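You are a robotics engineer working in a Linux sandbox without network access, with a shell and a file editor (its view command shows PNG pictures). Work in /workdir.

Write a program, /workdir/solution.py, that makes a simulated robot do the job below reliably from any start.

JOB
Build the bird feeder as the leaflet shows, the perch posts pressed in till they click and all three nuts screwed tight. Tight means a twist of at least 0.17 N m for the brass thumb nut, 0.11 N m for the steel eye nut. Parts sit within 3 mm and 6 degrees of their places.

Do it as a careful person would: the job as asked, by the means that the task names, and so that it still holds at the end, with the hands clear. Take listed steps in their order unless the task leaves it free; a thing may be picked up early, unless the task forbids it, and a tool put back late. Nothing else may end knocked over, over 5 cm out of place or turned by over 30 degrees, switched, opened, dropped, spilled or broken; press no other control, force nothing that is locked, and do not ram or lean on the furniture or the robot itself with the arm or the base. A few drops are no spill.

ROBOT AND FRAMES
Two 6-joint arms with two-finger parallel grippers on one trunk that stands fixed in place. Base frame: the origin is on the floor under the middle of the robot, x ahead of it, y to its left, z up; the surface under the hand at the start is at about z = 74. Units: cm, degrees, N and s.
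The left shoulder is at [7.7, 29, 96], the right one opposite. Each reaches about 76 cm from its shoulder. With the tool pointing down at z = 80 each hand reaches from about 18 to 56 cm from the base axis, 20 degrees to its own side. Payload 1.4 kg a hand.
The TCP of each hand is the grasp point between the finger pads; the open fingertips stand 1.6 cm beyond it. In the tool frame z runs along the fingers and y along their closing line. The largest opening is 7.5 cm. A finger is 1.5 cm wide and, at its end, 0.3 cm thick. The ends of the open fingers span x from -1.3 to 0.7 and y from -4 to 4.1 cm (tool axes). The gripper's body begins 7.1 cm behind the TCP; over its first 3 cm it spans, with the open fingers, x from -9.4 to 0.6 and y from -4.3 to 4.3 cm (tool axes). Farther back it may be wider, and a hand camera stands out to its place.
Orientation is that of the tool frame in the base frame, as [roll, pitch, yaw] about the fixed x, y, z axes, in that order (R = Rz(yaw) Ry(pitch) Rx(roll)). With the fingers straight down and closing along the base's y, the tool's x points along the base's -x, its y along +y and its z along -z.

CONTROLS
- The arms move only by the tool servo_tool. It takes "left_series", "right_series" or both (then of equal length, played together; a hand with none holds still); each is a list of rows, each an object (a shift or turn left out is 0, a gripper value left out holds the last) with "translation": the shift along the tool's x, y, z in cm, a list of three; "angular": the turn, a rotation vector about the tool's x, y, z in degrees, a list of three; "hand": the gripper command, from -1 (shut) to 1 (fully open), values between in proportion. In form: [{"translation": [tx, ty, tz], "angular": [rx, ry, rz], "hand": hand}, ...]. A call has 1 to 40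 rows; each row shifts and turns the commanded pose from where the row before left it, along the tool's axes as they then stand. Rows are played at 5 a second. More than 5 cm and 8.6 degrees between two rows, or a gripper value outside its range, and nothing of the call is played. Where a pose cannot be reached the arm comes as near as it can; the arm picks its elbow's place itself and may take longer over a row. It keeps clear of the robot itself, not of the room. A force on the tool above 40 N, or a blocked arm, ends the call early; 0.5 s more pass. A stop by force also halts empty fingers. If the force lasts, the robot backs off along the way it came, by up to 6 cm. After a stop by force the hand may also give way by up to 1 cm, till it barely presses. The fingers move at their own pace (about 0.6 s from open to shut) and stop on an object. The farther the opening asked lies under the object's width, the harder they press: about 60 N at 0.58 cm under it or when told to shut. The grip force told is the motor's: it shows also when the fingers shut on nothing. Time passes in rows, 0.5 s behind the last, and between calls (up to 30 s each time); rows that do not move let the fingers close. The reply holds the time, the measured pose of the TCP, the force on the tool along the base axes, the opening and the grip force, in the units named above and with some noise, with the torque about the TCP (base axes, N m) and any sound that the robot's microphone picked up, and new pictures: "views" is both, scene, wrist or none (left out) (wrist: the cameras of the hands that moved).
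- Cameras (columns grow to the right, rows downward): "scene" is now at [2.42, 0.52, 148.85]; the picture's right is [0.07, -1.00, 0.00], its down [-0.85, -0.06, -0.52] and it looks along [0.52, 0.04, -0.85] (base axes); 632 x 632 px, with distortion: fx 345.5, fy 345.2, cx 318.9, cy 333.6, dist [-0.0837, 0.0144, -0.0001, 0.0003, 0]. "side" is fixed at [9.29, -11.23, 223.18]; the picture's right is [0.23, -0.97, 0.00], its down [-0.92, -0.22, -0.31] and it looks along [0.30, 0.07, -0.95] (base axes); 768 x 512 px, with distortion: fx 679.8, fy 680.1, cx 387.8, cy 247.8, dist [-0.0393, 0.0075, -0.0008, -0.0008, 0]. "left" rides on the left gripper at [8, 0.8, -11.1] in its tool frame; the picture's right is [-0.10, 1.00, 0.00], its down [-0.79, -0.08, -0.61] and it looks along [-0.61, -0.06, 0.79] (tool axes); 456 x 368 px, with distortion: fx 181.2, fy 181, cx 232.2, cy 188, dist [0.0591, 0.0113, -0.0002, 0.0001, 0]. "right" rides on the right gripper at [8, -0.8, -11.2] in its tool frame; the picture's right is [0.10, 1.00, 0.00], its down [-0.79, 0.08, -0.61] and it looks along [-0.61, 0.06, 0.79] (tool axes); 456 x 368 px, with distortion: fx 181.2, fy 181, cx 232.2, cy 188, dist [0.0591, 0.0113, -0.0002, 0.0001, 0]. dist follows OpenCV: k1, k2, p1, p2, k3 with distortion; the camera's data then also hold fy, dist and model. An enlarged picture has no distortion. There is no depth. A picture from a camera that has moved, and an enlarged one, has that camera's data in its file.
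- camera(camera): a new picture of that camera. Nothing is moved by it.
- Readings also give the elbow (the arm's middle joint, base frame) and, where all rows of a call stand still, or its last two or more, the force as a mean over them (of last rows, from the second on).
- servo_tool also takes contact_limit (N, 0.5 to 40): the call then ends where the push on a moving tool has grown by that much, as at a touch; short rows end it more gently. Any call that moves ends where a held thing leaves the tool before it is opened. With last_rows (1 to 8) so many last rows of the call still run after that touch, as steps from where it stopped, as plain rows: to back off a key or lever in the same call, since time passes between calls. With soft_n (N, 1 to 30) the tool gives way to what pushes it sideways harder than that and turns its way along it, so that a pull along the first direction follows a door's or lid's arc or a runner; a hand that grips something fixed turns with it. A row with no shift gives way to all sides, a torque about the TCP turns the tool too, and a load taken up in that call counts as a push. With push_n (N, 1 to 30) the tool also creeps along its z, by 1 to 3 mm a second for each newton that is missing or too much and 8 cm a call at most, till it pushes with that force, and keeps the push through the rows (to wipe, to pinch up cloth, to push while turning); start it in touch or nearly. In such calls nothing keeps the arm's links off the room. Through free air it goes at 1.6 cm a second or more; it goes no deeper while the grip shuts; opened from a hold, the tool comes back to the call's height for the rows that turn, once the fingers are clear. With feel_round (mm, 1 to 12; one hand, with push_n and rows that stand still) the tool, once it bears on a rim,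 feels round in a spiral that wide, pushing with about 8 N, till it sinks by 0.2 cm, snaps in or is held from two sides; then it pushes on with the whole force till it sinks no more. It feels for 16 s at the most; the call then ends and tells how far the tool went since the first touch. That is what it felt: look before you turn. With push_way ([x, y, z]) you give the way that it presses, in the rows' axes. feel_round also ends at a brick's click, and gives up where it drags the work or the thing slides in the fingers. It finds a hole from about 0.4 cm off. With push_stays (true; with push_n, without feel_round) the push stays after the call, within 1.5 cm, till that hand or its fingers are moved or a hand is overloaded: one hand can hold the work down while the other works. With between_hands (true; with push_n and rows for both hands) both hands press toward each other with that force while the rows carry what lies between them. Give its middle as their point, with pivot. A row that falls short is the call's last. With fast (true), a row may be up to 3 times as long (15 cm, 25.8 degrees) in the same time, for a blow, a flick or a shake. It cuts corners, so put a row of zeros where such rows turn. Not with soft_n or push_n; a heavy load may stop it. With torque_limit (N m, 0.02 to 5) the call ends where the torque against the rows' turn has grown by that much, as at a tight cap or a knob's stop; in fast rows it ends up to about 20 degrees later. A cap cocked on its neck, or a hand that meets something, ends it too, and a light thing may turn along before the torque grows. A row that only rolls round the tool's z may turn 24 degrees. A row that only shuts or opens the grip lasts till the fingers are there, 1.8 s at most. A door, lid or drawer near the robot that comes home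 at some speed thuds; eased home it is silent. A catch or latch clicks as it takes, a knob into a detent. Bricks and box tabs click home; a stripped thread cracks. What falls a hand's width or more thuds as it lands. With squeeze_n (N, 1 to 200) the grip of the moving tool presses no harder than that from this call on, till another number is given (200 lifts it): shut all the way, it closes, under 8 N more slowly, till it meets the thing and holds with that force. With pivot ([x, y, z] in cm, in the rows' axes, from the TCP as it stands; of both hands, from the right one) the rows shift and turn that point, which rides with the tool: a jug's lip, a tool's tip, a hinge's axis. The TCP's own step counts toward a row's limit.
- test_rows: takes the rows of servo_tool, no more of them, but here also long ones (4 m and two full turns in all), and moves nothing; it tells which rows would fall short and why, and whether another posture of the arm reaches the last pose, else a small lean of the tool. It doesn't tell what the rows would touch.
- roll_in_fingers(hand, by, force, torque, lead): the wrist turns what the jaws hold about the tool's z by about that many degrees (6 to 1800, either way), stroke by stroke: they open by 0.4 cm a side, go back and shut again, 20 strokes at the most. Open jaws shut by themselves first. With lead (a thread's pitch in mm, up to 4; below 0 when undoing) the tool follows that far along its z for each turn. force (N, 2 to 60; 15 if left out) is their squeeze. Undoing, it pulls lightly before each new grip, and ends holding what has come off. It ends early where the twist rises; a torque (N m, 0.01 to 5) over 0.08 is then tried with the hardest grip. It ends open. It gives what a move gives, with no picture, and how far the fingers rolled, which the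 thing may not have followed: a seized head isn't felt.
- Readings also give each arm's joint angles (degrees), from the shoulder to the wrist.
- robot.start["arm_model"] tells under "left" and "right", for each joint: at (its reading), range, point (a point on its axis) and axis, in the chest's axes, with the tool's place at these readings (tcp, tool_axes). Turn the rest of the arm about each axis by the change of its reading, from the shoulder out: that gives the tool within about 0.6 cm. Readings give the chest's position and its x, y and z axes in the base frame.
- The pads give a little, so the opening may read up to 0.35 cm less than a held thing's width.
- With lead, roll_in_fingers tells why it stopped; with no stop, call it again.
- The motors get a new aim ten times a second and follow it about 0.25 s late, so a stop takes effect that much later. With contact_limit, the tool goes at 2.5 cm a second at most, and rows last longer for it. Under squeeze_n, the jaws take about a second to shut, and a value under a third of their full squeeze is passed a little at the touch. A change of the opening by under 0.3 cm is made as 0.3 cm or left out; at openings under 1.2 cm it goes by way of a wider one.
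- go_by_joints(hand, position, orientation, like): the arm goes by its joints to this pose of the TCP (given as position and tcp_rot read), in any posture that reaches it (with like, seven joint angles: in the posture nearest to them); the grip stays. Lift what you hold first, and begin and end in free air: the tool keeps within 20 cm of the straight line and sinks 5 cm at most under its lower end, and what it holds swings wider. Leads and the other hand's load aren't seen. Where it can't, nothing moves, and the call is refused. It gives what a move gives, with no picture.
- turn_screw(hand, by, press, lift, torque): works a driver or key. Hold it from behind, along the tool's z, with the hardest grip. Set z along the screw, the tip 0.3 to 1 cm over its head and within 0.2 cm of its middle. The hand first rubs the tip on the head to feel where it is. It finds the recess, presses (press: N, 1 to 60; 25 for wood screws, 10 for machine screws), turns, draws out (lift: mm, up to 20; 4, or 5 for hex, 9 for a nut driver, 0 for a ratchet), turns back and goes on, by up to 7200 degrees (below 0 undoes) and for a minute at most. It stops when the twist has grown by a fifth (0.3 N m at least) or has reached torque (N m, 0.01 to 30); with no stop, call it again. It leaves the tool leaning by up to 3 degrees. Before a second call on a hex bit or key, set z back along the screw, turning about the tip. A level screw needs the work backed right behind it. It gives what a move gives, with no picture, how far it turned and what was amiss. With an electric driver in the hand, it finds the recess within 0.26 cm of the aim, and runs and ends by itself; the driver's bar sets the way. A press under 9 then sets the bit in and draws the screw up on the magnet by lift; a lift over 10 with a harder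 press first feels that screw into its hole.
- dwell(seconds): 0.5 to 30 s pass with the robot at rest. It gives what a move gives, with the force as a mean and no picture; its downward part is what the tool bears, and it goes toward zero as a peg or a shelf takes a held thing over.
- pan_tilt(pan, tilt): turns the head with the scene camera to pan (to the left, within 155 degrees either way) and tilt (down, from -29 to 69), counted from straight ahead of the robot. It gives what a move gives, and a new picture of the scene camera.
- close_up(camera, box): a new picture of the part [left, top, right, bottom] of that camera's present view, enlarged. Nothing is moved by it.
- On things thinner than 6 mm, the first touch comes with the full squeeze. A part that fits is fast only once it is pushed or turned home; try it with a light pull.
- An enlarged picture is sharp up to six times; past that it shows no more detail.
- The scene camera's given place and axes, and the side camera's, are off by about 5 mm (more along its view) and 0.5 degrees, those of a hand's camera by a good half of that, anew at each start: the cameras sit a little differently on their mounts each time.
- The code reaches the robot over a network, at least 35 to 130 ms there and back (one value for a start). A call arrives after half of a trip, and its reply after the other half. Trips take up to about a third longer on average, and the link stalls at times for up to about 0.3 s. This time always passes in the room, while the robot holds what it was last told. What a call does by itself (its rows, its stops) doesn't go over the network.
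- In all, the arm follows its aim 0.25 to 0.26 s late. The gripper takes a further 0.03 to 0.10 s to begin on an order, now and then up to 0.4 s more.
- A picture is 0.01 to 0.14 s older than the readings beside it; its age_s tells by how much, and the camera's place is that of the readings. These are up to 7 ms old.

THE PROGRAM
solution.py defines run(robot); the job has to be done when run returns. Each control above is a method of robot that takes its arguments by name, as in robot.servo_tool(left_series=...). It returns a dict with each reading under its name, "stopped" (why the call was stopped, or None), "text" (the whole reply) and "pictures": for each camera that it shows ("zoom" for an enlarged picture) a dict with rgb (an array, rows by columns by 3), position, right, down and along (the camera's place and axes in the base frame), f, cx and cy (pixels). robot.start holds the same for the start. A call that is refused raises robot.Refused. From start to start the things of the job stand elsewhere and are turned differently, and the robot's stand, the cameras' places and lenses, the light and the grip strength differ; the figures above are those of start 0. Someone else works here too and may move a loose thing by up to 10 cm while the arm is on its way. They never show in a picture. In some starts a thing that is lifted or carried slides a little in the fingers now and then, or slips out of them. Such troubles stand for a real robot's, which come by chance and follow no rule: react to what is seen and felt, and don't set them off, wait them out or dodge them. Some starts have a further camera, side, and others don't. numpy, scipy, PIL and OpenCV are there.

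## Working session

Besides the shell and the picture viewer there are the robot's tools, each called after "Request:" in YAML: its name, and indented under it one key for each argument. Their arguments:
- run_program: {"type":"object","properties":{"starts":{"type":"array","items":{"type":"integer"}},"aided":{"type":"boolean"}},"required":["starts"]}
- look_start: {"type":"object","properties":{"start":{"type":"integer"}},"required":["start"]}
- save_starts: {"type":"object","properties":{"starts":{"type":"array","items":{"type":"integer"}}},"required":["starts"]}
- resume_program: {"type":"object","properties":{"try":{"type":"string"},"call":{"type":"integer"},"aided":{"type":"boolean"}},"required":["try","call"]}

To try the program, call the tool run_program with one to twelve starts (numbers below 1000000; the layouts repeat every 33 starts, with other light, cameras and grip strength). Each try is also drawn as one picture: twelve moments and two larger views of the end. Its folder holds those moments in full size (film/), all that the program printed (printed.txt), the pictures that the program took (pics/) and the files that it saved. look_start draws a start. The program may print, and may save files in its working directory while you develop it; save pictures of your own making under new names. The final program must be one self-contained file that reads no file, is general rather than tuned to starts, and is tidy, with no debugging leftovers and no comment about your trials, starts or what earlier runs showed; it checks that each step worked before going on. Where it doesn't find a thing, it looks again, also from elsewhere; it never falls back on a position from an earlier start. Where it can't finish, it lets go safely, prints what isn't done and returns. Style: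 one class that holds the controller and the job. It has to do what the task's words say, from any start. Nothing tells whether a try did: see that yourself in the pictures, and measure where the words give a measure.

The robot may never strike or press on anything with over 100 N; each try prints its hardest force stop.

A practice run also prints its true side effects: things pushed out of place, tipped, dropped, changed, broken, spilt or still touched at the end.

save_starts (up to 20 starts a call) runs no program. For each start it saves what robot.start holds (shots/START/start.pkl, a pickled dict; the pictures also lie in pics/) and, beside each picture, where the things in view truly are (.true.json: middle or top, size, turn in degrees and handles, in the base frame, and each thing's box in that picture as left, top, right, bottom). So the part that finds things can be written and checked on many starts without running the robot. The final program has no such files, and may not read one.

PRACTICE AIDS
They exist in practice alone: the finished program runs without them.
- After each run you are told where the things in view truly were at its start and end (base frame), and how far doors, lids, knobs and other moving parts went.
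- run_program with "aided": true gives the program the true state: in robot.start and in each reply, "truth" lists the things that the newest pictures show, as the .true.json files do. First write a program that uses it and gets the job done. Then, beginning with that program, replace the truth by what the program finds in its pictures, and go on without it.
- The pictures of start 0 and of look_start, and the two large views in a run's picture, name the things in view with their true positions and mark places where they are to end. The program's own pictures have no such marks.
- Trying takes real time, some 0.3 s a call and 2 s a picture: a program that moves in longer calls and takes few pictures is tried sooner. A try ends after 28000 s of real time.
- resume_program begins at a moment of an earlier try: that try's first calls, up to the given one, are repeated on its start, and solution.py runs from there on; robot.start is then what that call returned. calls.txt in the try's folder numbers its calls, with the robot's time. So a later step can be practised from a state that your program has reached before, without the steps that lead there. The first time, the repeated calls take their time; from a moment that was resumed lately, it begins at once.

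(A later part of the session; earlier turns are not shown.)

```bash
cd /workdir; for d in runs/022_*; do echo $d; grep -v '^   \[' $d/out.txt | grep -v -E "confirm|before closing|closed|lowered" | cut -c1-330; done
```

```text
runs/022_start10
missing ['thumb 2']
SNAP 44 begun t=34 wall 106 cpu 10 {'servo_tool': 24, 'pan_tilt': 3, 'close_up': 68}
MOVE end 1 right fit cost 4.1 w1.8 tilt 45 slant 0 to [42.55  8.2  74.98] grasp at [-0.   -2.81 10.07]
#55 46s in hand [ 0.04  0.05  0.05 -0.32  0.01 -1.12]
SNAP 55  t=46 wall 131 cpu 11 {'servo_tool': 43, 'pan_tilt': 3, 'close_up': 74}
#64 52s aimed 0 [ 0.07  0.03 16.22  0.08  0.03 16.22]
#65 54s pushed [ 0.01 -0.03 15.25  0.02 -0.03 15.25] [1.0, 2.2, -0.5]
#66 54s seen [-0.06 -0.07 15.15 -0.08 -0.07 15.15]
#80 65s aimed 0 [ 0.04 -0.06  1.04  0.05 -0.06  1.03]
#81 67s pushed [ 0.04 -0.04  0.67  0.01 -0.04  0.72] [-3.7, -5.7, 5.5]
#82 67s seen [-0.02 -0.11  0.71 -0.07 -0.11  0.77]
#86 70s aimed 1 [ 0.01 -0.05  1.05  0.02 -0.05  1.03]
#87 72s pushed [-0.05 -0.22  0.83 -0.07 -0.22  0.88] [-2.9, -1.1, 6.7]
#88 72s seen [-0.05 -0.13  0.73 -0.07 -0.13  0.78]
#91 75s aimed 2 [0.07 0.09 1.09 0.04 0.09 1.06]
#92 76s pushed [-0.02 -0.14  0.75 -0.11 -0.14  0.83] [-2.9, -1.9, 6.9]
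#93 76s seen [ 0.   -0.13  0.69 -0.1  -0.13  0.77]
#94 77s aimed 3 [ 0.09 -0.05  1.05  0.01 -0.05  1.11]
#95 79s pushed [ 0.03 -0.11  0.75 -0.06 -0.11  0.86] [-2.8, -3.3, 7.2]
#96 79s seen [ 0.02 -0.13  0.68 -0.09 -0.13  0.78]
#98 81s aimed 4 [ 0.04 -0.03  1.01  0.1  -0.03  1.07]
#99 82s pushed [-0.   -0.19  0.73  0.04 -0.19  0.86] [-3.4, -3.2, 7.2]
#100 82s seen [-0.01 -0.17  0.7   0.01 -0.17  0.83]
#105 86s aimed 5 [0.1  0.03 1.06 0.16 0.03 1.08]
#106 88s pushed [-0.03 -0.16  0.76  0.01 -0.16  0.88] [-3.6, -2.8, 6.7]
#107 88s seen [-0.02 -0.16  0.7   0.   -0.15  0.82]
#108 89s aimed 6 [ 0.04 -0.12  1.    0.08 -0.12  1.08]
#109 91s pushed [ 0.03 -0.21  0.77  0.02 -0.21  0.88] [-4.1, -4.2, 6.6]
#110 91s seen [ 0.02 -0.2   0.69 -0.01 -0.2   0.8 ]
#113 94s aimed 7 [0.04 0.05 1.04 0.23 0.06 1.06]
#114 95s pushed [-0.02 -0.04  0.81  0.16 -0.04  0.9 ] [-2.3, -2.6, 8.1]
#115 95s seen [-0.06 -0.11  0.75  0.11 -0.11  0.85]
#120 99s aimed 8 [ 0.22 -0.09  1.03 -0.21 -0.08  0.99]
#121 101s pushed [ 0.14 -0.12  0.25 -0.27 -0.11  0.22] [-0.2, -2.2, 0.1]
#122 101s seen [ 0.13 -0.06  0.09 -0.3  -0.05  0.05]
#125 104s left at [-0.11  0.04 -0.01 -0.46  0.05 -0.07]
SNAP 125 end 1 t=104 wall 285 cpu 14 {'servo_tool': 162, 'pan_tilt': 3, 'close_up': 104}
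MOVE end 2 right fit cost 1.4 w1.8 tilt 20 slant 0 to [41.58 -6.4  75.01] grasp at [ 0.    2.76 10.15]
#137 115s in hand [-0.1  -0.    0.09 -0.41 -0.33  0.02]
SNAP 137  t=115 wall 309 cpu 15 {'servo_tool': 181, 'pan_tilt': 3, 'close_up': 110}
#145 123s aimed 0 [-0.08 -0.   16.27 -0.03 -0.   16.23]
#146 124s pushed [ 0.03  0.05 15.28  0.06  0.05 15.24] [2.1, 1.2, 0.0]
#147 124s seen [-0.07 -0.02 15.22 -0.02 -0.02 15.19]
#157 132s aimed 0 [ 0.03 -0.08  1.13  0.09 -0.08  1.05]
#158 134s pushed [-0.14 -0.19  0.3  -0.06 -0.19  0.22] [0.4, -0.1, 0.3]
#159 134s seen [-0.07 -0.09  0.23  0.   -0.09  0.15]
#162 136s left at [-0.08 -0.08 -0.05 -0.01 -0.08 -0.03]
SNAP 162 end 2 t=136 wall 367 cpu 17 {'servo_tool': 219, 'pan_tilt': 3, 'close_up': 127}
MOVE pane 1 right fit cost 0.4 w0.3 tilt 15 slant 0 to [38.98  1.28 78.03] grasp at [ 0.15 -0.    6.97]
#176 149s in hand [-0.08  0.   -0.11  0.   -0.05 -0.  ]
SNAP 176  t=149 wall 382 cpu 17 {'servo_tool': 228, 'pan_tilt': 3, 'close_up': 133}
#187 158s aimed 0 [-0.1  -0.    8.18 -0.09  0.    8.38]
#188 159s pushed [-0.19  0.04  7.35 -0.19  0.07  7.54] [-0.4, 0.5, -0.6]
#191 159s seen [-1.1  -0.13  6.71 -1.06 -0.01  7.7 ]
#200 168s left at [-0.02 -0.14 -1.02 -0.01 -0.27 -0.55]
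SNAP 200 pane 1 t=168 wall 427 cpu 20 {'servo_tool': 254, 'pan_tilt': 3, 'close_up': 150}
MOVE pane 2 right fit cost 2.1 w0.3 tilt 20 slant 0 to [45.68  0.89 77.96] grasp at [ 2.66 -0.    6.95]
#213 179s in hand [ 0.01  0.   -0.05 -0.    0.31 -0.  ]
SNAP 213  t=179 wall 443 cpu 21 {'servo_tool': 264, 'pan_tilt': 3, 'close_up': 155}
#225 187s aimed 0 [ 0.04 -0.63  8.4   0.04 -0.62  8.38]
#226 189s pushed [ 0.45 -0.01  7.39  0.45 -0.07  7.26] [2.8, -0.1, 1.1]
#230 189s seen [ 0.17 -0.2   7.31  0.17 -0.24  7.16]
#238 197s left at [ 0.46  1.81  0.07  0.46  1.86 -0.29]
SNAP 238 pane 2 t=197 wall 498 cpu 23 {'servo_tool': 298, 'pan_tilt': 3, 'close_up': 173}
MOVE roof left fit cost 2.0 w2.4 tilt 15 slant 0 to [42.34  1.21 83.79] grasp at [-0.42  0.    6.33]
#249 216s in hand [-0.02  0.02 -0.07 -0.07  0.18 -0.01]
SNAP 249  t=216 wall 525 cpu 24 {'servo_tool': 319, 'pan_tilt': 3, 'close_up': 178}
#259 223s aimed 0 [0.   0.06 3.75 0.   0.01 3.8 ]
#260 224s pushed [-0.02  0.28  3.34 -0.02  0.22  3.46] [0.7, -1.4, 11.0]
#264 224s seen [0.03 0.48 3.47 0.04 0.45 3.63]
#269 230s aimed 1 [-0.03 -0.01  3.79 -0.03 -0.01  3.83]
#270 231s pushed [0.01 0.23 3.46 0.01 0.2  3.5 ] [-0.1, 0.2, 14.3]
#274 231s seen [0.1  0.47 3.52 0.1  0.47 3.61]
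#279 236s aimed 2 [0.02 0.18 3.76 0.02 0.13 3.75]
#280 238s pushed [0.09 0.21 3.51 0.09 0.1  3.55] [-2.4, 0.1, 15.0]
#284 238s seen [0.09 0.46 3.45 0.09 0.48 3.71]
#289 243s aimed 3 [0.03 0.17 3.72 0.03 0.25 3.7 ]
#290 244s pushed [0.01 0.2  3.55 0.01 0.24 3.58] [-0.6, 0.3, 16.1]
#294 244s seen [0.15 0.49 3.49 0.15 0.57 3.6 ]
#299 249s aimed 4 [0.05 0.04 3.75 0.06 0.23 3.75]
#300 251s pushed [0.06 0.11 3.52 0.06 0.25 3.59] [-2.1, -1.1, 17.1]
#304 251s seen [0.14 0.43 3.48 0.14 0.58 3.55]
#309 256s aimed 5 [0.06 0.06 3.72 0.06 0.19 3.78]
#310 258s pushed [0.05 0.09 3.49 0.05 0.2  3.57] [-6.0, -0.2, 15.9]
#314 258s seen [0.2  0.34 3.5  0.2  0.47 3.58]
#319 263s aimed 6 [0.12 0.17 3.76 0.12 0.11 3.65]
#320 264s pushed [0.11 0.16 3.52 0.11 0.08 3.51] [-3.7, -0.7, 18.2]
#324 264s seen [0.11 0.4  3.42 0.11 0.44 3.72]
#328 268s aimed 7 [ 0.05  0.16  3.75  0.05 -0.08  3.72]
#329 270s pushed [ 0.06  0.15  3.57  0.06 -0.13  3.57] [-4.3, -0.2, 17.6]
#333 270s seen [0.03 0.34 3.43 0.03 0.24 3.82]
#338 275s aimed 8 [ 0.    0.06  3.76  0.   -0.1   3.74]
#339 277s pushed [ 0.04  0.03  3.57  0.04 -0.13  3.59] [-4.3, 0.3, 20.4]
#343 277s seen [0.11 0.23 3.51 0.11 0.09 3.66]
#348 282s aimed 9 [ 0.02 -0.02  3.73  0.02 -0.11  3.79]
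#349 283s pushed [ 0.02 -0.05  3.53  0.03 -0.1   3.61] [-3.8, -0.5, 20.8]
#353 283s seen [0.11 0.2  3.48 0.11 0.13 3.6 ]
#358 288s aimed 10 [-0.02 -0.07  3.78 -0.02  0.03  3.66]
#359 290s pushed [-0.01 -0.08  3.62 -0.01  0.07  3.52] [-4.0, 1.3, 18.0]
#363 290s seen [-0.04  0.26  3.38 -0.03  0.2   3.71]
#368 295s aimed 11 [-0.07 -0.16  3.74 -0.07  0.    3.75]
#369 296s pushed [-0.09 -0.2   3.52 -0.09 -0.03  3.63] [-4.6, -2.0, 20.0]
#373 296s seen [0.09 0.06 3.46 0.09 0.31 3.48]
#378 302s aimed 12 [-0.08 -0.21  3.73 -0.08 -0.42  3.69]
#379 303s pushed [-0.03 -0.2   3.53 -0.03 -0.43  3.48] [-3.8, -2.4, 15.8]
#383 303s seen [-0.08 -0.06  3.4  -0.07 -0.24  3.68]
#388 308s aimed 13 [-0.1  -0.03  3.77 -0.09 -0.43  3.77]
#389 310s pushed [-0.08 -0.06  3.54 -0.08 -0.43  3.56] [-1.7, -1.0, 17.4]
#393 310s seen [ 0.05  0.06  3.49  0.05 -0.24  3.54]
Traceback (most recent call last):
  File "solution.py", line 12, in run
    do('end 1','end 2','pane 1','pane 2','roof','bar','thumb 1')
    ~~^^^^^^^^^^^^^^^^^^^^^^^^^^^^^^^^^^^^^^^^^^^^^^^^^^^^^^^^^^
  File "solution.py", line 8, in do
    m=b.plan(n); print(say(m)); b.carry_out(m); b.snap(n)
                                ~~~~~~~~~~~^^^
  File "/workdir/dev/core.py", line 1945, in carry_out
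    (self.fit_in if goal['fits'] else self.put_down)(hand, name, target)
    ~~~~~~~~~~~~~~~~~~~~~~~~~~~~~~~~~~~~~~~~~~~~~~~~^^^^^^^^^^^^^^^^^^^^
  File "/workdir/dev/core.py", line 1867, in fit_in
    self.lead_in(hand, name, place, rise)
    ~~~~~~~~~~~~^^^^^^^^^^^^^^^^^^^^^^^^^
  File "/workdir/dev/core.py", line 1836, in lead_in
    raise Trouble(f'{name} does not go in')
core.Trouble: roof does not go in

runs/022_start11
missing ['thumb 2']
SNAP 44 begun t=34 wall 102 cpu 10 {'servo_tool': 25, 'pan_tilt': 3, 'close_up': 64}
MOVE end 1 right fit cost 3.5 w1.8 tilt 39 slant 0 to [43.93  6.5  75.  ] grasp at [-0.   -2.81 10.09]
#55 46s in hand [ 0.17  0.01 -0.06  0.44  0.5   0.  ]
SNAP 55  t=46 wall 126 cpu 10 {'servo_tool': 44, 'pan_tilt': 3, 'close_up': 69}
#63 52s aimed 0 [-0.09  0.03 16.2  -0.07  0.03 16.18]
#64 54s pushed [-0.1  -0.03 15.33 -0.08 -0.03 15.32] [-0.3, 1.9, 0.1]
#65 54s seen [-0.08 -0.01 15.28 -0.04 -0.01 15.25]
#78 64s aimed 0 [-0.   -0.08  1.   -0.05 -0.08  1.03]
#79 66s pushed [-0.02 -0.17  0.59 -0.07 -0.17  0.69] [-1.7, 1.9, 8.0]
#80 66s seen [ 0.03 -0.16  0.57 -0.03 -0.16  0.67]
#85 70s aimed 1 [ 0.06 -0.06  1.1   0.05 -0.06  1.11]
#86 72s pushed [-0.04 -0.15  0.62 -0.02 -0.15  0.7 ] [-3.1, 1.3, 4.1]
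#87 72s seen [-0.02 -0.13  0.6  -0.01 -0.13  0.67]
#89 74s aimed 2 [-0.04 -0.11  1.01  0.05 -0.11  1.06]
#90 76s pushed [ 0.   -0.16  0.27  0.09 -0.16  0.3 ] [2.1, 3.5, -1.6]
#91 76s seen [ 0.04 -0.1  -0.08  0.12 -0.1  -0.06]
#94 78s left at [ 0.11 -0.05 -0.05  0.27 -0.05 -0.03]
SNAP 94 end 1 t=78 wall 208 cpu 13 {'servo_tool': 105, 'pan_tilt': 3, 'close_up': 87}
MOVE end 2 right fit cost 1.4 w1.8 tilt 19 slant 0 to [43.02 -8.31 75.03] grasp at [ 0.    2.76 10.15]
#107 90s in hand [ 0.13  0.03 -0.04 -0.13  0.93 -0.04]
SNAP 107  t=90 wall 232 cpu 13 {'servo_tool': 123, 'pan_tilt': 3, 'close_up': 92}
#114 97s aimed 0 [-0.1   0.03 16.24 -0.07  0.03 16.23]
#115 98s pushed [-0.05 -0.09 15.81 -0.03 -0.09 15.74] [-0.5, 0.8, 5.0]
#116 98s seen [-0.11 -0.15 15.82 -0.06 -0.15 15.75]
#121 103s aimed 1 [-0.02  0.03 16.3  -0.03  0.03 16.29]
#122 104s pushed [-0.01  0.01 15.3  -0.02  0.01 15.31] [1.0, 0.9, -0.3]
#123 104s seen [-0.08  0.06 15.22 -0.08  0.06 15.25]
#137 116s aimed 0 [-0.03  0.11  1.02 -0.01  0.11  1.05]
#138 117s pushed [-0.08  0.02  0.29 -0.04  0.02  0.3 ] [0.1, 1.0, 0.8]
#139 117s seen [-0.2   0.54  0.2  -0.21  0.54  0.43]
#142 120s left at [-0.17  0.46  0.05 -0.17  0.46  0.23]
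SNAP 142 end 2 t=120 wall 318 cpu 15 {'servo_tool': 187, 'pan_tilt': 3, 'close_up': 113}
MOVE pane 1 right fit cost 2.2 w0.3 tilt 15 slant 3 to [40.14 -0.75 78.07] grasp at [-0.15  0.    6.97]
Traceback (most recent call last):
  File "solution.py", line 12, in run
    do('end 1','end 2','pane 1','pane 2','roof','bar','thumb 1')
    ~~^^^^^^^^^^^^^^^^^^^^^^^^^^^^^^^^^^^^^^^^^^^^^^^^^^^^^^^^^^
  File "solution.py", line 8, in do
    m=b.plan(n); print(say(m)); b.carry_out(m); b.snap(n)
                                ~~~~~~~~~~~^^^
  File "/workdir/dev/core.py", line 1940, in carry_out
    self.pick(move)
    ~~~~~~~~~^^^^^^
  File "/workdir/dev/core.py", line 1701, in pick
    raise Trouble(f'{name} is not where it was')
core.Trouble: pane 1 is not where it was

runs/022_start18
missing ['thumb 2']
SNAP 42 begun t=37 wall 105 cpu 10 {'servo_tool': 26, 'pan_tilt': 3, 'close_up': 66}
MOVE end 1 right fit cost 2.3 w1.8 tilt 29 slant 0 to [42.73  5.27 75.04] grasp at [-0.   -2.79 10.12]
#53 50s in hand [-0.07 -0.    0.1   0.11  0.04  0.2 ]
SNAP 53  t=50 wall 132 cpu 10 {'servo_tool': 47, 'pan_tilt': 3, 'close_up': 72}
#60 56s aimed 0 [ 0.01 -0.11 16.23  0.02 -0.11 16.19]
#61 57s pushed [ 0.02  0.08 15.44  0.05  0.08 15.42] [0.4, 1.3, 0.0]
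#62 57s seen [ 0.06  0.05 15.43  0.09  0.05 15.41]
#76 70s aimed 0 [-0.09  0.02  1.02 -0.1   0.02  1.03]
#77 71s pushed [0.03 0.09 0.56 0.02 0.09 0.61] [-2.4, -1.1, 4.0]
#78 71s seen [0.06 0.14 0.65 0.07 0.14 0.71]
#83 76s aimed 1 [-0.01  0.1   1.17  0.01  0.1   1.18]
#84 78s pushed [0.04 0.15 0.16 0.06 0.15 0.17] [-1.3, -1.4, 0.4]
#85 78s seen [0.08 0.12 0.17 0.11 0.12 0.17]
#88 81s left at [-0.01  0.01  0.06 -0.04  0.01  0.05]
SNAP 88 end 1 t=81 wall 209 cpu 12 {'servo_tool': 100, 'pan_tilt': 3, 'close_up': 94}
MOVE end 2 right fit cost 1.0 w1.8 tilt 19 slant 0 to [42.83 -9.01 75.06] grasp at [ 0.    0.16 11.45]
#101 95s in hand [ 0.21  0.    0.07  0.02 -0.02  0.13]
SNAP 101  t=95 wall 236 cpu 13 {'servo_tool': 119, 'pan_tilt': 3, 'close_up': 101}
#108 101s aimed 0 [-0.02  0.01 16.21 -0.04  0.01 16.21]
#109 103s pushed [-0.    0.09 15.35 -0.03  0.09 15.35] [3.2, 1.6, 0.2]
#110 103s seen [-0.01  0.03 15.29 -0.04  0.03 15.3 ]
#123 114s aimed 0 [0.03 0.05 1.08 0.03 0.05 1.07]
#124 116s pushed [0.06 0.02 0.63 0.07 0.02 0.65] [-2.9, -0.7, 6.6]
#125 116s seen [ 0.07 -0.06  0.73  0.04 -0.06  0.74]
#126 117s aimed 1 [0.05 0.08 1.03 0.02 0.08 1.01]
#127 119s pushed [0.08 0.02 0.41 0.05 0.02 0.4 ] [-1.0, 0.4, 0.2]
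#128 119s seen [ 0.07 -0.11  0.43  0.04 -0.11  0.43]
#132 122s left at [ 0.03  0.22  0.1   0.03  0.22 -0.03]
SNAP 132 end 2 t=122 wall 323 cpu 15 {'servo_tool': 180, 'pan_tilt': 3, 'close_up': 125}
MOVE pane 1 right fit cost 0.3 w0.3 tilt 10 slant 0 to [39.96 -1.78 78.08] grasp at [ 0.13 -0.    6.98]
#143 135s in hand [ 0.1  -0.01  0.07 -0.17  0.54  0.12]
SNAP 143  t=135 wall 348 cpu 17 {'servo_tool': 195, 'pan_tilt': 3, 'close_up': 133}
#152 144s aimed 0 [ 0.09 -0.01  8.3   0.09 -0.02  8.35]
#153 145s pushed [0.09 0.02 7.83 0.09 0.04 7.85] [0.8, 1.4, 7.0]
#157 145s seen [-0.09 -0.01  8.   -0.09  0.02  7.97]
#161 150s aimed 1 [-0.05  0.07  8.32 -0.05  0.01  8.32]
#162 152s pushed [ 0.06  0.03  7.86  0.06 -0.06  7.86] [1.3, 1.9, 10.0]
#166 152s seen [-0.1   0.01  8.01 -0.1  -0.08  7.97]
#168 155s aimed 2 [ 0.02  0.04  8.3   0.02 -0.04  8.33]
#169 156s pushed [ 0.03 -0.05  7.94  0.03 -0.14  7.92] [1.3, 1.4, 11.2]
#173 156s seen [-0.04 -0.03  8.03 -0.04 -0.14  7.98]
#176 161s aimed 3 [-0.03 -0.    8.32 -0.03 -0.01  8.29]
#177 162s pushed [0.   0.05 7.96 0.   0.03 7.93] [1.3, 2.0, 12.0]
#181 162s seen [-0.08  0.04  8.05 -0.08  0.01  7.99]
#183 165s aimed 4 [-0.01 -0.1   8.28 -0.01  0.01  8.29]
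#184 167s pushed [-0.03 -0.12  7.95 -0.03 -0.    7.94] [1.0, 0.7, 11.5]
#188 167s seen [-0.14 -0.1   8.05 -0.14 -0.02  7.99]
#193 173s aimed 5 [-0.14  0.19  8.34 -0.14  0.01  8.39]
#194 174s pushed [0.09 0.22 7.81 0.09 0.03 7.95] [1.0, 2.8, 10.2]
#198 174s seen [-0.1   0.16  7.84 -0.1  -0.02  7.97]
#203 180s aimed 6 [ 0.01 -0.07  8.26  0.01 -0.09  8.24]
#204 181s pushed [ 0.04 -0.01  8.02  0.04  0.01  7.97] [1.1, 2.0, 8.9]
#208 181s seen [-0.05 -0.03  8.07 -0.05 -0.02  7.99]
#213 187s aimed 7 [ 0.06 -0.15  8.11  0.06 -0.05  8.2 ]
#214 189s pushed [ 0.17 -0.1   7.81  0.16 -0.03  7.93] [0.7, 1.1, 8.6]
#218 189s seen [ 0.08 -0.09  7.88  0.08 -0.03  7.97]
#223 194s aimed 8 [-0.22 -0.1   8.42 -0.22  0.14  8.39]
#224 196s pushed [-0.26 -0.14  7.91 -0.26  0.08  7.79] [1.6, -0.3, 9.5]
#228 196s seen [-0.33 -0.05  8.04 -0.33  0.12  7.85]
#233 202s aimed 9 [ 0.05 -0.23  8.34  0.05  0.16  8.33]
#234 204s pushed [-0.03 -0.47  7.73 -0.04  0.04  7.65] [1.8, 1.4, 6.9]
#238 204s seen [-0.23 -0.65  7.71 -0.24 -0.08  7.6 ]
#246 213s left at [-0.36 -0.47  0.06 -0.37  0.2   0.03]
SNAP 246 pane 1 t=213 wall 551 cpu 27 {'servo_tool': 316, 'pan_tilt': 3, 'close_up': 206}
MOVE pane 2 right fit cost 0.9 w0.3 tilt 20 slant 0 to [47.17 -1.95 78.07] grasp at [ 0.16 -0.    6.95]
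#258 224s in hand [ 0.11  0.    0.07 -0.    0.31  0.  ]
SNAP 258  t=224 wall 570 cpu 27 {'servo_tool': 329, 'pan_tilt': 3, 'close_up': 211}
#270 233s aimed 0 [ 0.09 -0.09  8.18  0.09 -0.11  8.2 ]
#271 235s pushed [-0.23  0.42  7.7  -0.23  0.38  7.57] [1.9, 0.2, 1.3]
#275 235s seen [-0.31  0.44  7.77 -0.31  0.4   7.64]
#280 240s aimed 1 [-0.1   0.05  8.49 -0.1   0.09  8.43]
#281 242s pushed [-0.33  0.46  7.67 -0.33  0.51  7.49] [2.4, 0.8, 3.0]
#285 242s seen [-0.4   0.44  7.73 -0.41  0.49  7.51]
#293 251s left at [-0.41  1.3   0.05 -0.41  1.24 -0.22]
SNAP 293 pane 2 t=251 wall 641 cpu 31 {'servo_tool': 369, 'pan_tilt': 3, 'close_up': 239}
MOVE roof left fit cost 3.6 w2.4 tilt 30 slant 0 to [43.97 -1.85 83.87] grasp at [-0.41  0.    6.36]
#306 282s in hand [-0.07  0.01 -0.05 -0.02 -0.03  0.15]
SNAP 306  t=282 wall 675 cpu 36 {'servo_tool': 393, 'pan_tilt': 3, 'close_up': 243}
#318 300s aimed 0 [-0.03  0.03  3.71 -0.03  0.03  3.72]
#319 302s pushed [ 0.01 -0.02  2.73  0.01 -0.06  2.74] [1.6, -1.2, -2.1]
#323 302s seen [0.16 0.02 2.74 0.16 0.01 2.73]
#330 308s left at [ 0.03 -0.07  0.03  0.03 -0.12  0.06]
SNAP 330 roof t=308 wall 733 cpu 47 {'servo_tool': 424, 'pan_tilt': 3, 'close_up': 259}
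MOVE bar left fit cost 3.7 w2.0 tilt 20 slant 0 to [44.09 -1.86 89.37] grasp at [-4.64  0.    1.92]
#340 319s in hand [-0.02 -0.01 -0.04  0.24  0.06  0.45]
SNAP 340  t=319 wall 747 cpu 47 {'servo_tool': 433, 'pan_tilt': 3, 'close_up': 264}
#351 328s aimed 0 [-0.07  0.04  1.96 -0.07 -0.01  1.94]
#352 329s pushed [-0.08 -0.01  1.   -0.08 -0.07  0.98] [0.2, -0.9, -0.5]
#356 329s seen [ 0.03  0.02  0.92  0.03 -0.05  0.88]
#362 334s left at [-0.16 -0.02  0.16 -0.16 -0.11  0.03]
SNAP 362 bar t=334 wall 780 cpu 50 {'servo_tool': 450, 'pan_tilt': 3, 'close_up': 278}
MOVE thumb 1 right fit cost 3.3 w2.5 tilt 0 slant 8 to [43.95 -9.32 90.17] grasp at [-0.03 -0.1   1.75]
#374 356s in hand [-0.03 -0.05 -0.08 -2.03 -4.    0.03]
SNAP 374  t=356 wall 807 cpu 51 {'servo_tool': 471, 'pan_tilt': 3, 'close_up': 283}
Traceback (most recent call last):
  File "solution.py", line 12, in run
    do('end 1','end 2','pane 1','pane 2','roof','bar','thumb 1')
    ~~^^^^^^^^^^^^^^^^^^^^^^^^^^^^^^^^^^^^^^^^^^^^^^^^^^^^^^^^^^
  File "solution.py", line 8, in do
    m=b.plan(n); print(say(m)); b.carry_out(m); b.snap(n)
                                ~~~~~~~~~~~^^^
  File "/workdir/dev/core.py", line 1944, in carry_out
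    raise Trouble(f'{name} sits badly in the fingers')
core.Trouble: thumb 1 sits badly in the fingers

runs/022_start8
missing []
SNAP 43 begun t=34 wall 104 cpu 10 {'servo_tool': 26, 'pan_tilt': 3, 'close_up': 65}
MOVE end 1 right table cost 1.9 w1.8 tilt 10 slant 0 to [ 41. -44.  74.] grasp at [-0.   -0.13 11.48]
#54 52s in hand [ 0.03  0.04  0.02  0.03 -0.17 -0.71]
SNAP 54  t=52 wall 139 cpu 15 {'servo_tool': 50, 'pan_tilt': 3, 'close_up': 70}
#59 66s put [-0.07  0.03 -0.07 -0.    0.   -0.  ] [0.7, -0.1, 6.0]
SNAP 63 end 1 t=69 wall 179 cpu 23 {'servo_tool': 77, 'pan_tilt': 3, 'close_up': 76}
MOVE end 1 right fit cost 1.7 w1.8 tilt 25 slant 0 to [42.6  -3.98 74.96] grasp at [ 0.    2.78 10.14]
#75 82s in hand [ 0.11  0.   -0.01 -0.05 -0.53 -0.27]
SNAP 75  t=82 wall 201 cpu 24 {'servo_tool': 93, 'pan_tilt': 3, 'close_up': 81}
#85 91s aimed 0 [-0.01  0.01 16.12 -0.02  0.01 16.14]
#86 93s pushed [ 0.01 -0.   15.38  0.01 -0.   15.39] [1.1, 0.5, -0.2]
#87 93s seen [ 0.   -0.04 15.39  0.01 -0.04 15.4 ]
#101 104s aimed 0 [-0.02 -0.1   0.99  0.   -0.1   0.98]
#102 106s pushed [-0.05 -0.06  0.59 -0.03 -0.06  0.54] [-3.7, 1.1, 9.2]
#103 106s seen [-0.18  0.25  0.56 -0.13  0.25  0.71]
#104 107s aimed 1 [-0.18  0.18  0.88 -0.11  0.18  1.05]
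#105 109s pushed [-0.23  0.23  0.55 -0.16  0.23  0.7 ] [-4.1, 0.8, 8.9]
#106 109s seen [-0.23  0.19  0.61 -0.15  0.19  0.71]
#111 113s aimed 2 [-0.1   0.09  0.97 -0.07  0.09  0.96]
#112 115s pushed [-0.15  0.12  0.63 -0.12  0.12  0.63] [-1.1, 0.2, 7.6]
#113 115s seen [-0.18  0.15  0.67 -0.15  0.15  0.65]
#118 119s aimed 3 [-0.12  0.09  0.93 -0.08  0.09  0.93]
#119 120s pushed [-0.13  0.15  0.64 -0.09  0.15  0.62] [-2.9, 1.9, 11.7]
#120 120s seen [-0.15  0.18  0.67 -0.1   0.18  0.65]
#123 123s aimed 4 [-0.11  0.19  1.04  0.03  0.19  1.1 ]
#124 125s pushed [-0.25  0.15  0.66 -0.09  0.15  0.65] [-4.5, 0.4, 12.6]
#125 125s seen [-0.26  0.19  0.67 -0.1   0.19  0.66]
#130 129s aimed 5 [-0.06  0.11  0.96 -0.05  0.11  1.  ]
#131 130s pushed [-0.14  0.15  0.66 -0.13  0.15  0.68] [-4.8, -1.8, 11.8]
#132 130s seen [-0.24  0.18  0.73 -0.24  0.18  0.77]
#137 135s aimed 6 [-0.14  0.1   1.    0.02  0.1   1.02]
#138 136s pushed [-0.35  0.05  0.69 -0.2   0.05  0.67] [-6.1, -0.3, 12.4]
#139 136s seen [-0.26  0.18  0.66 -0.1   0.18  0.65]
#141 138s aimed 7 [-0.09  0.1   1.01 -0.    0.1   1.07]
#142 140s pushed [-0.15  0.07  0.67 -0.09  0.07  0.71] [-7.8, -1.8, 9.6]
#143 140s seen [-0.22  0.19  0.67 -0.14  0.19  0.72]
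#148 144s aimed 8 [ 0.07 -0.03  1.1  -0.23 -0.04  1.12]
#149 146s pushed [ 0.03 -0.03  0.68 -0.27 -0.04  0.67] [-5.5, -1.7, 14.4]
#150 146s seen [-0.07  0.13  0.75 -0.32  0.13  0.74]
#152 148s aimed 9 [ 0.01  0.01  1.08 -0.11  0.01  1.05]
#153 149s pushed [-0.12  0.01  0.72 -0.21  0.01  0.7 ] [-4.5, -1.0, 9.5]
#154 149s seen [-0.19  0.16  0.71 -0.24  0.16  0.71]
#158 153s aimed 10 [ 0.05  0.11  1.01 -0.1   0.11  0.99]
#159 154s pushed [ 0.02  0.15  0.73 -0.15  0.15  0.7 ] [-3.2, -1.3, 12.0]
#160 154s seen [-0.04 -0.16  0.9  -0.16 -0.16  0.65]
#165 159s aimed 11 [ 0.04 -0.15  1.09  0.04 -0.15  1.03]
#166 160s pushed [ 0.05 -0.1   0.37  0.04 -0.1   0.3 ] [0.9, 0.0, -0.5]
#167 160s seen [-0.1  -0.04  0.3  -0.05 -0.04  0.24]
#170 163s left at [-0.04 -0.06 -0.01  0.03 -0.06 -0.03]
SNAP 170 end 1 t=163 wall 389 cpu 27 {'servo_tool': 246, 'pan_tilt': 3, 'close_up': 112}
MOVE end 2 right table cost 2.7 w1.8 tilt 40 slant 0 to [31. 28. 74.] grasp at [ 0.    2.81 10.09]
#182 174s in hand [ 0.13 -0.    0.09  0.14 -0.2  -0.03]
SNAP 182  t=174 wall 404 cpu 28 {'servo_tool': 256, 'pan_tilt': 3, 'close_up': 116}
#188 195s put [-0.07 -0.12 -0.03 -0.    0.   -0.  ] [0.5, 0.5, 3.2]
SNAP 192 end 2 t=199 wall 446 cpu 40 {'servo_tool': 282, 'pan_tilt': 3, 'close_up': 120}
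MOVE end 2 left fit cost 1.2 w1.8 tilt 20 slant 0 to [43.32 10.87 74.99] grasp at [-0.   -2.76 10.15]
#203 221s in hand [ 0.02  0.   -0.03  0.24  0.19 -0.1 ]
SNAP 203  t=221 wall 476 cpu 42 {'servo_tool': 304, 'pan_tilt': 3, 'close_up': 126}
#211 228s aimed 0 [-0.02 -0.06 16.19 -0.03 -0.06 16.19]
#212 229s pushed [ 0.07 -0.08 15.38  0.07 -0.08 15.39] [-0.3, 0.1, -0.2]
#213 229s seen [ 0.01 -0.09 15.4  -0.   -0.09 15.4 ]
#227 241s aimed 0 [-0.07 -0.09  1.03 -0.04 -0.09  1.05]
#228 242s pushed [-0.1  -0.03  0.18 -0.06 -0.03  0.21] [0.6, 0.5, 0.0]
#229 242s seen [-0.01 -0.09  0.24  0.04 -0.09  0.27]
#232 245s left at [-0.08  0.04  0.01  0.02  0.04 -0.04]
SNAP 232 end 2 t=245 wall 528 cpu 44 {'servo_tool': 340, 'pan_tilt': 3, 'close_up': 141}
MOVE pane 1 right fit cost 0.7 w0.3 tilt 15 slant 0 to [40.14  3.51 78.  ] grasp at [ 2.65 -0.    6.97]
Traceback (most recent call last):
  File "solution.py", line 12, in run
    do('end 1','end 2','pane 1','pane 2','roof','bar','thumb 1')
    ~~^^^^^^^^^^^^^^^^^^^^^^^^^^^^^^^^^^^^^^^^^^^^^^^^^^^^^^^^^^
  File "solution.py", line 8, in do
    m=b.plan(n); print(say(m)); b.carry_out(m); b.snap(n)
                                ~~~~~~~~~~~^^^
  File "/workdir/dev/core.py", line 1940, in carry_out
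    self.pick(move)
    ~~~~~~~~~^^^^^^
  File "/workdir/dev/core.py", line 1701, in pick
    raise Trouble(f'{name} is not where it was')
core.Trouble: pane 1 is not where it was
```

```bash
cd /workdir && wc -l src/*.py && ls runs | tail -20
```

```text
   183 src/00_head.py
   259 src/10_shapes.py
   105 src/15_gripper.py
   162 src/20_fit.py
   103 src/25_find.py
    85 src/27_grips.py
   295 src/30_class.py
   135 src/35_search.py
    59 src/37_watch.py
    76 src/40_plan.py
   152 src/45_choose.py
   347 src/50_move.py
  1961 total
007_start4
008_start1
009_start1
010_start8
011_start8
012_start1
012_start8
013_start8
014_start8
015_start8
016_start8
017_start8
018_start8
019_start8
020_start8
021_start8
022_start10
022_start11
022_start18
022_start8
```

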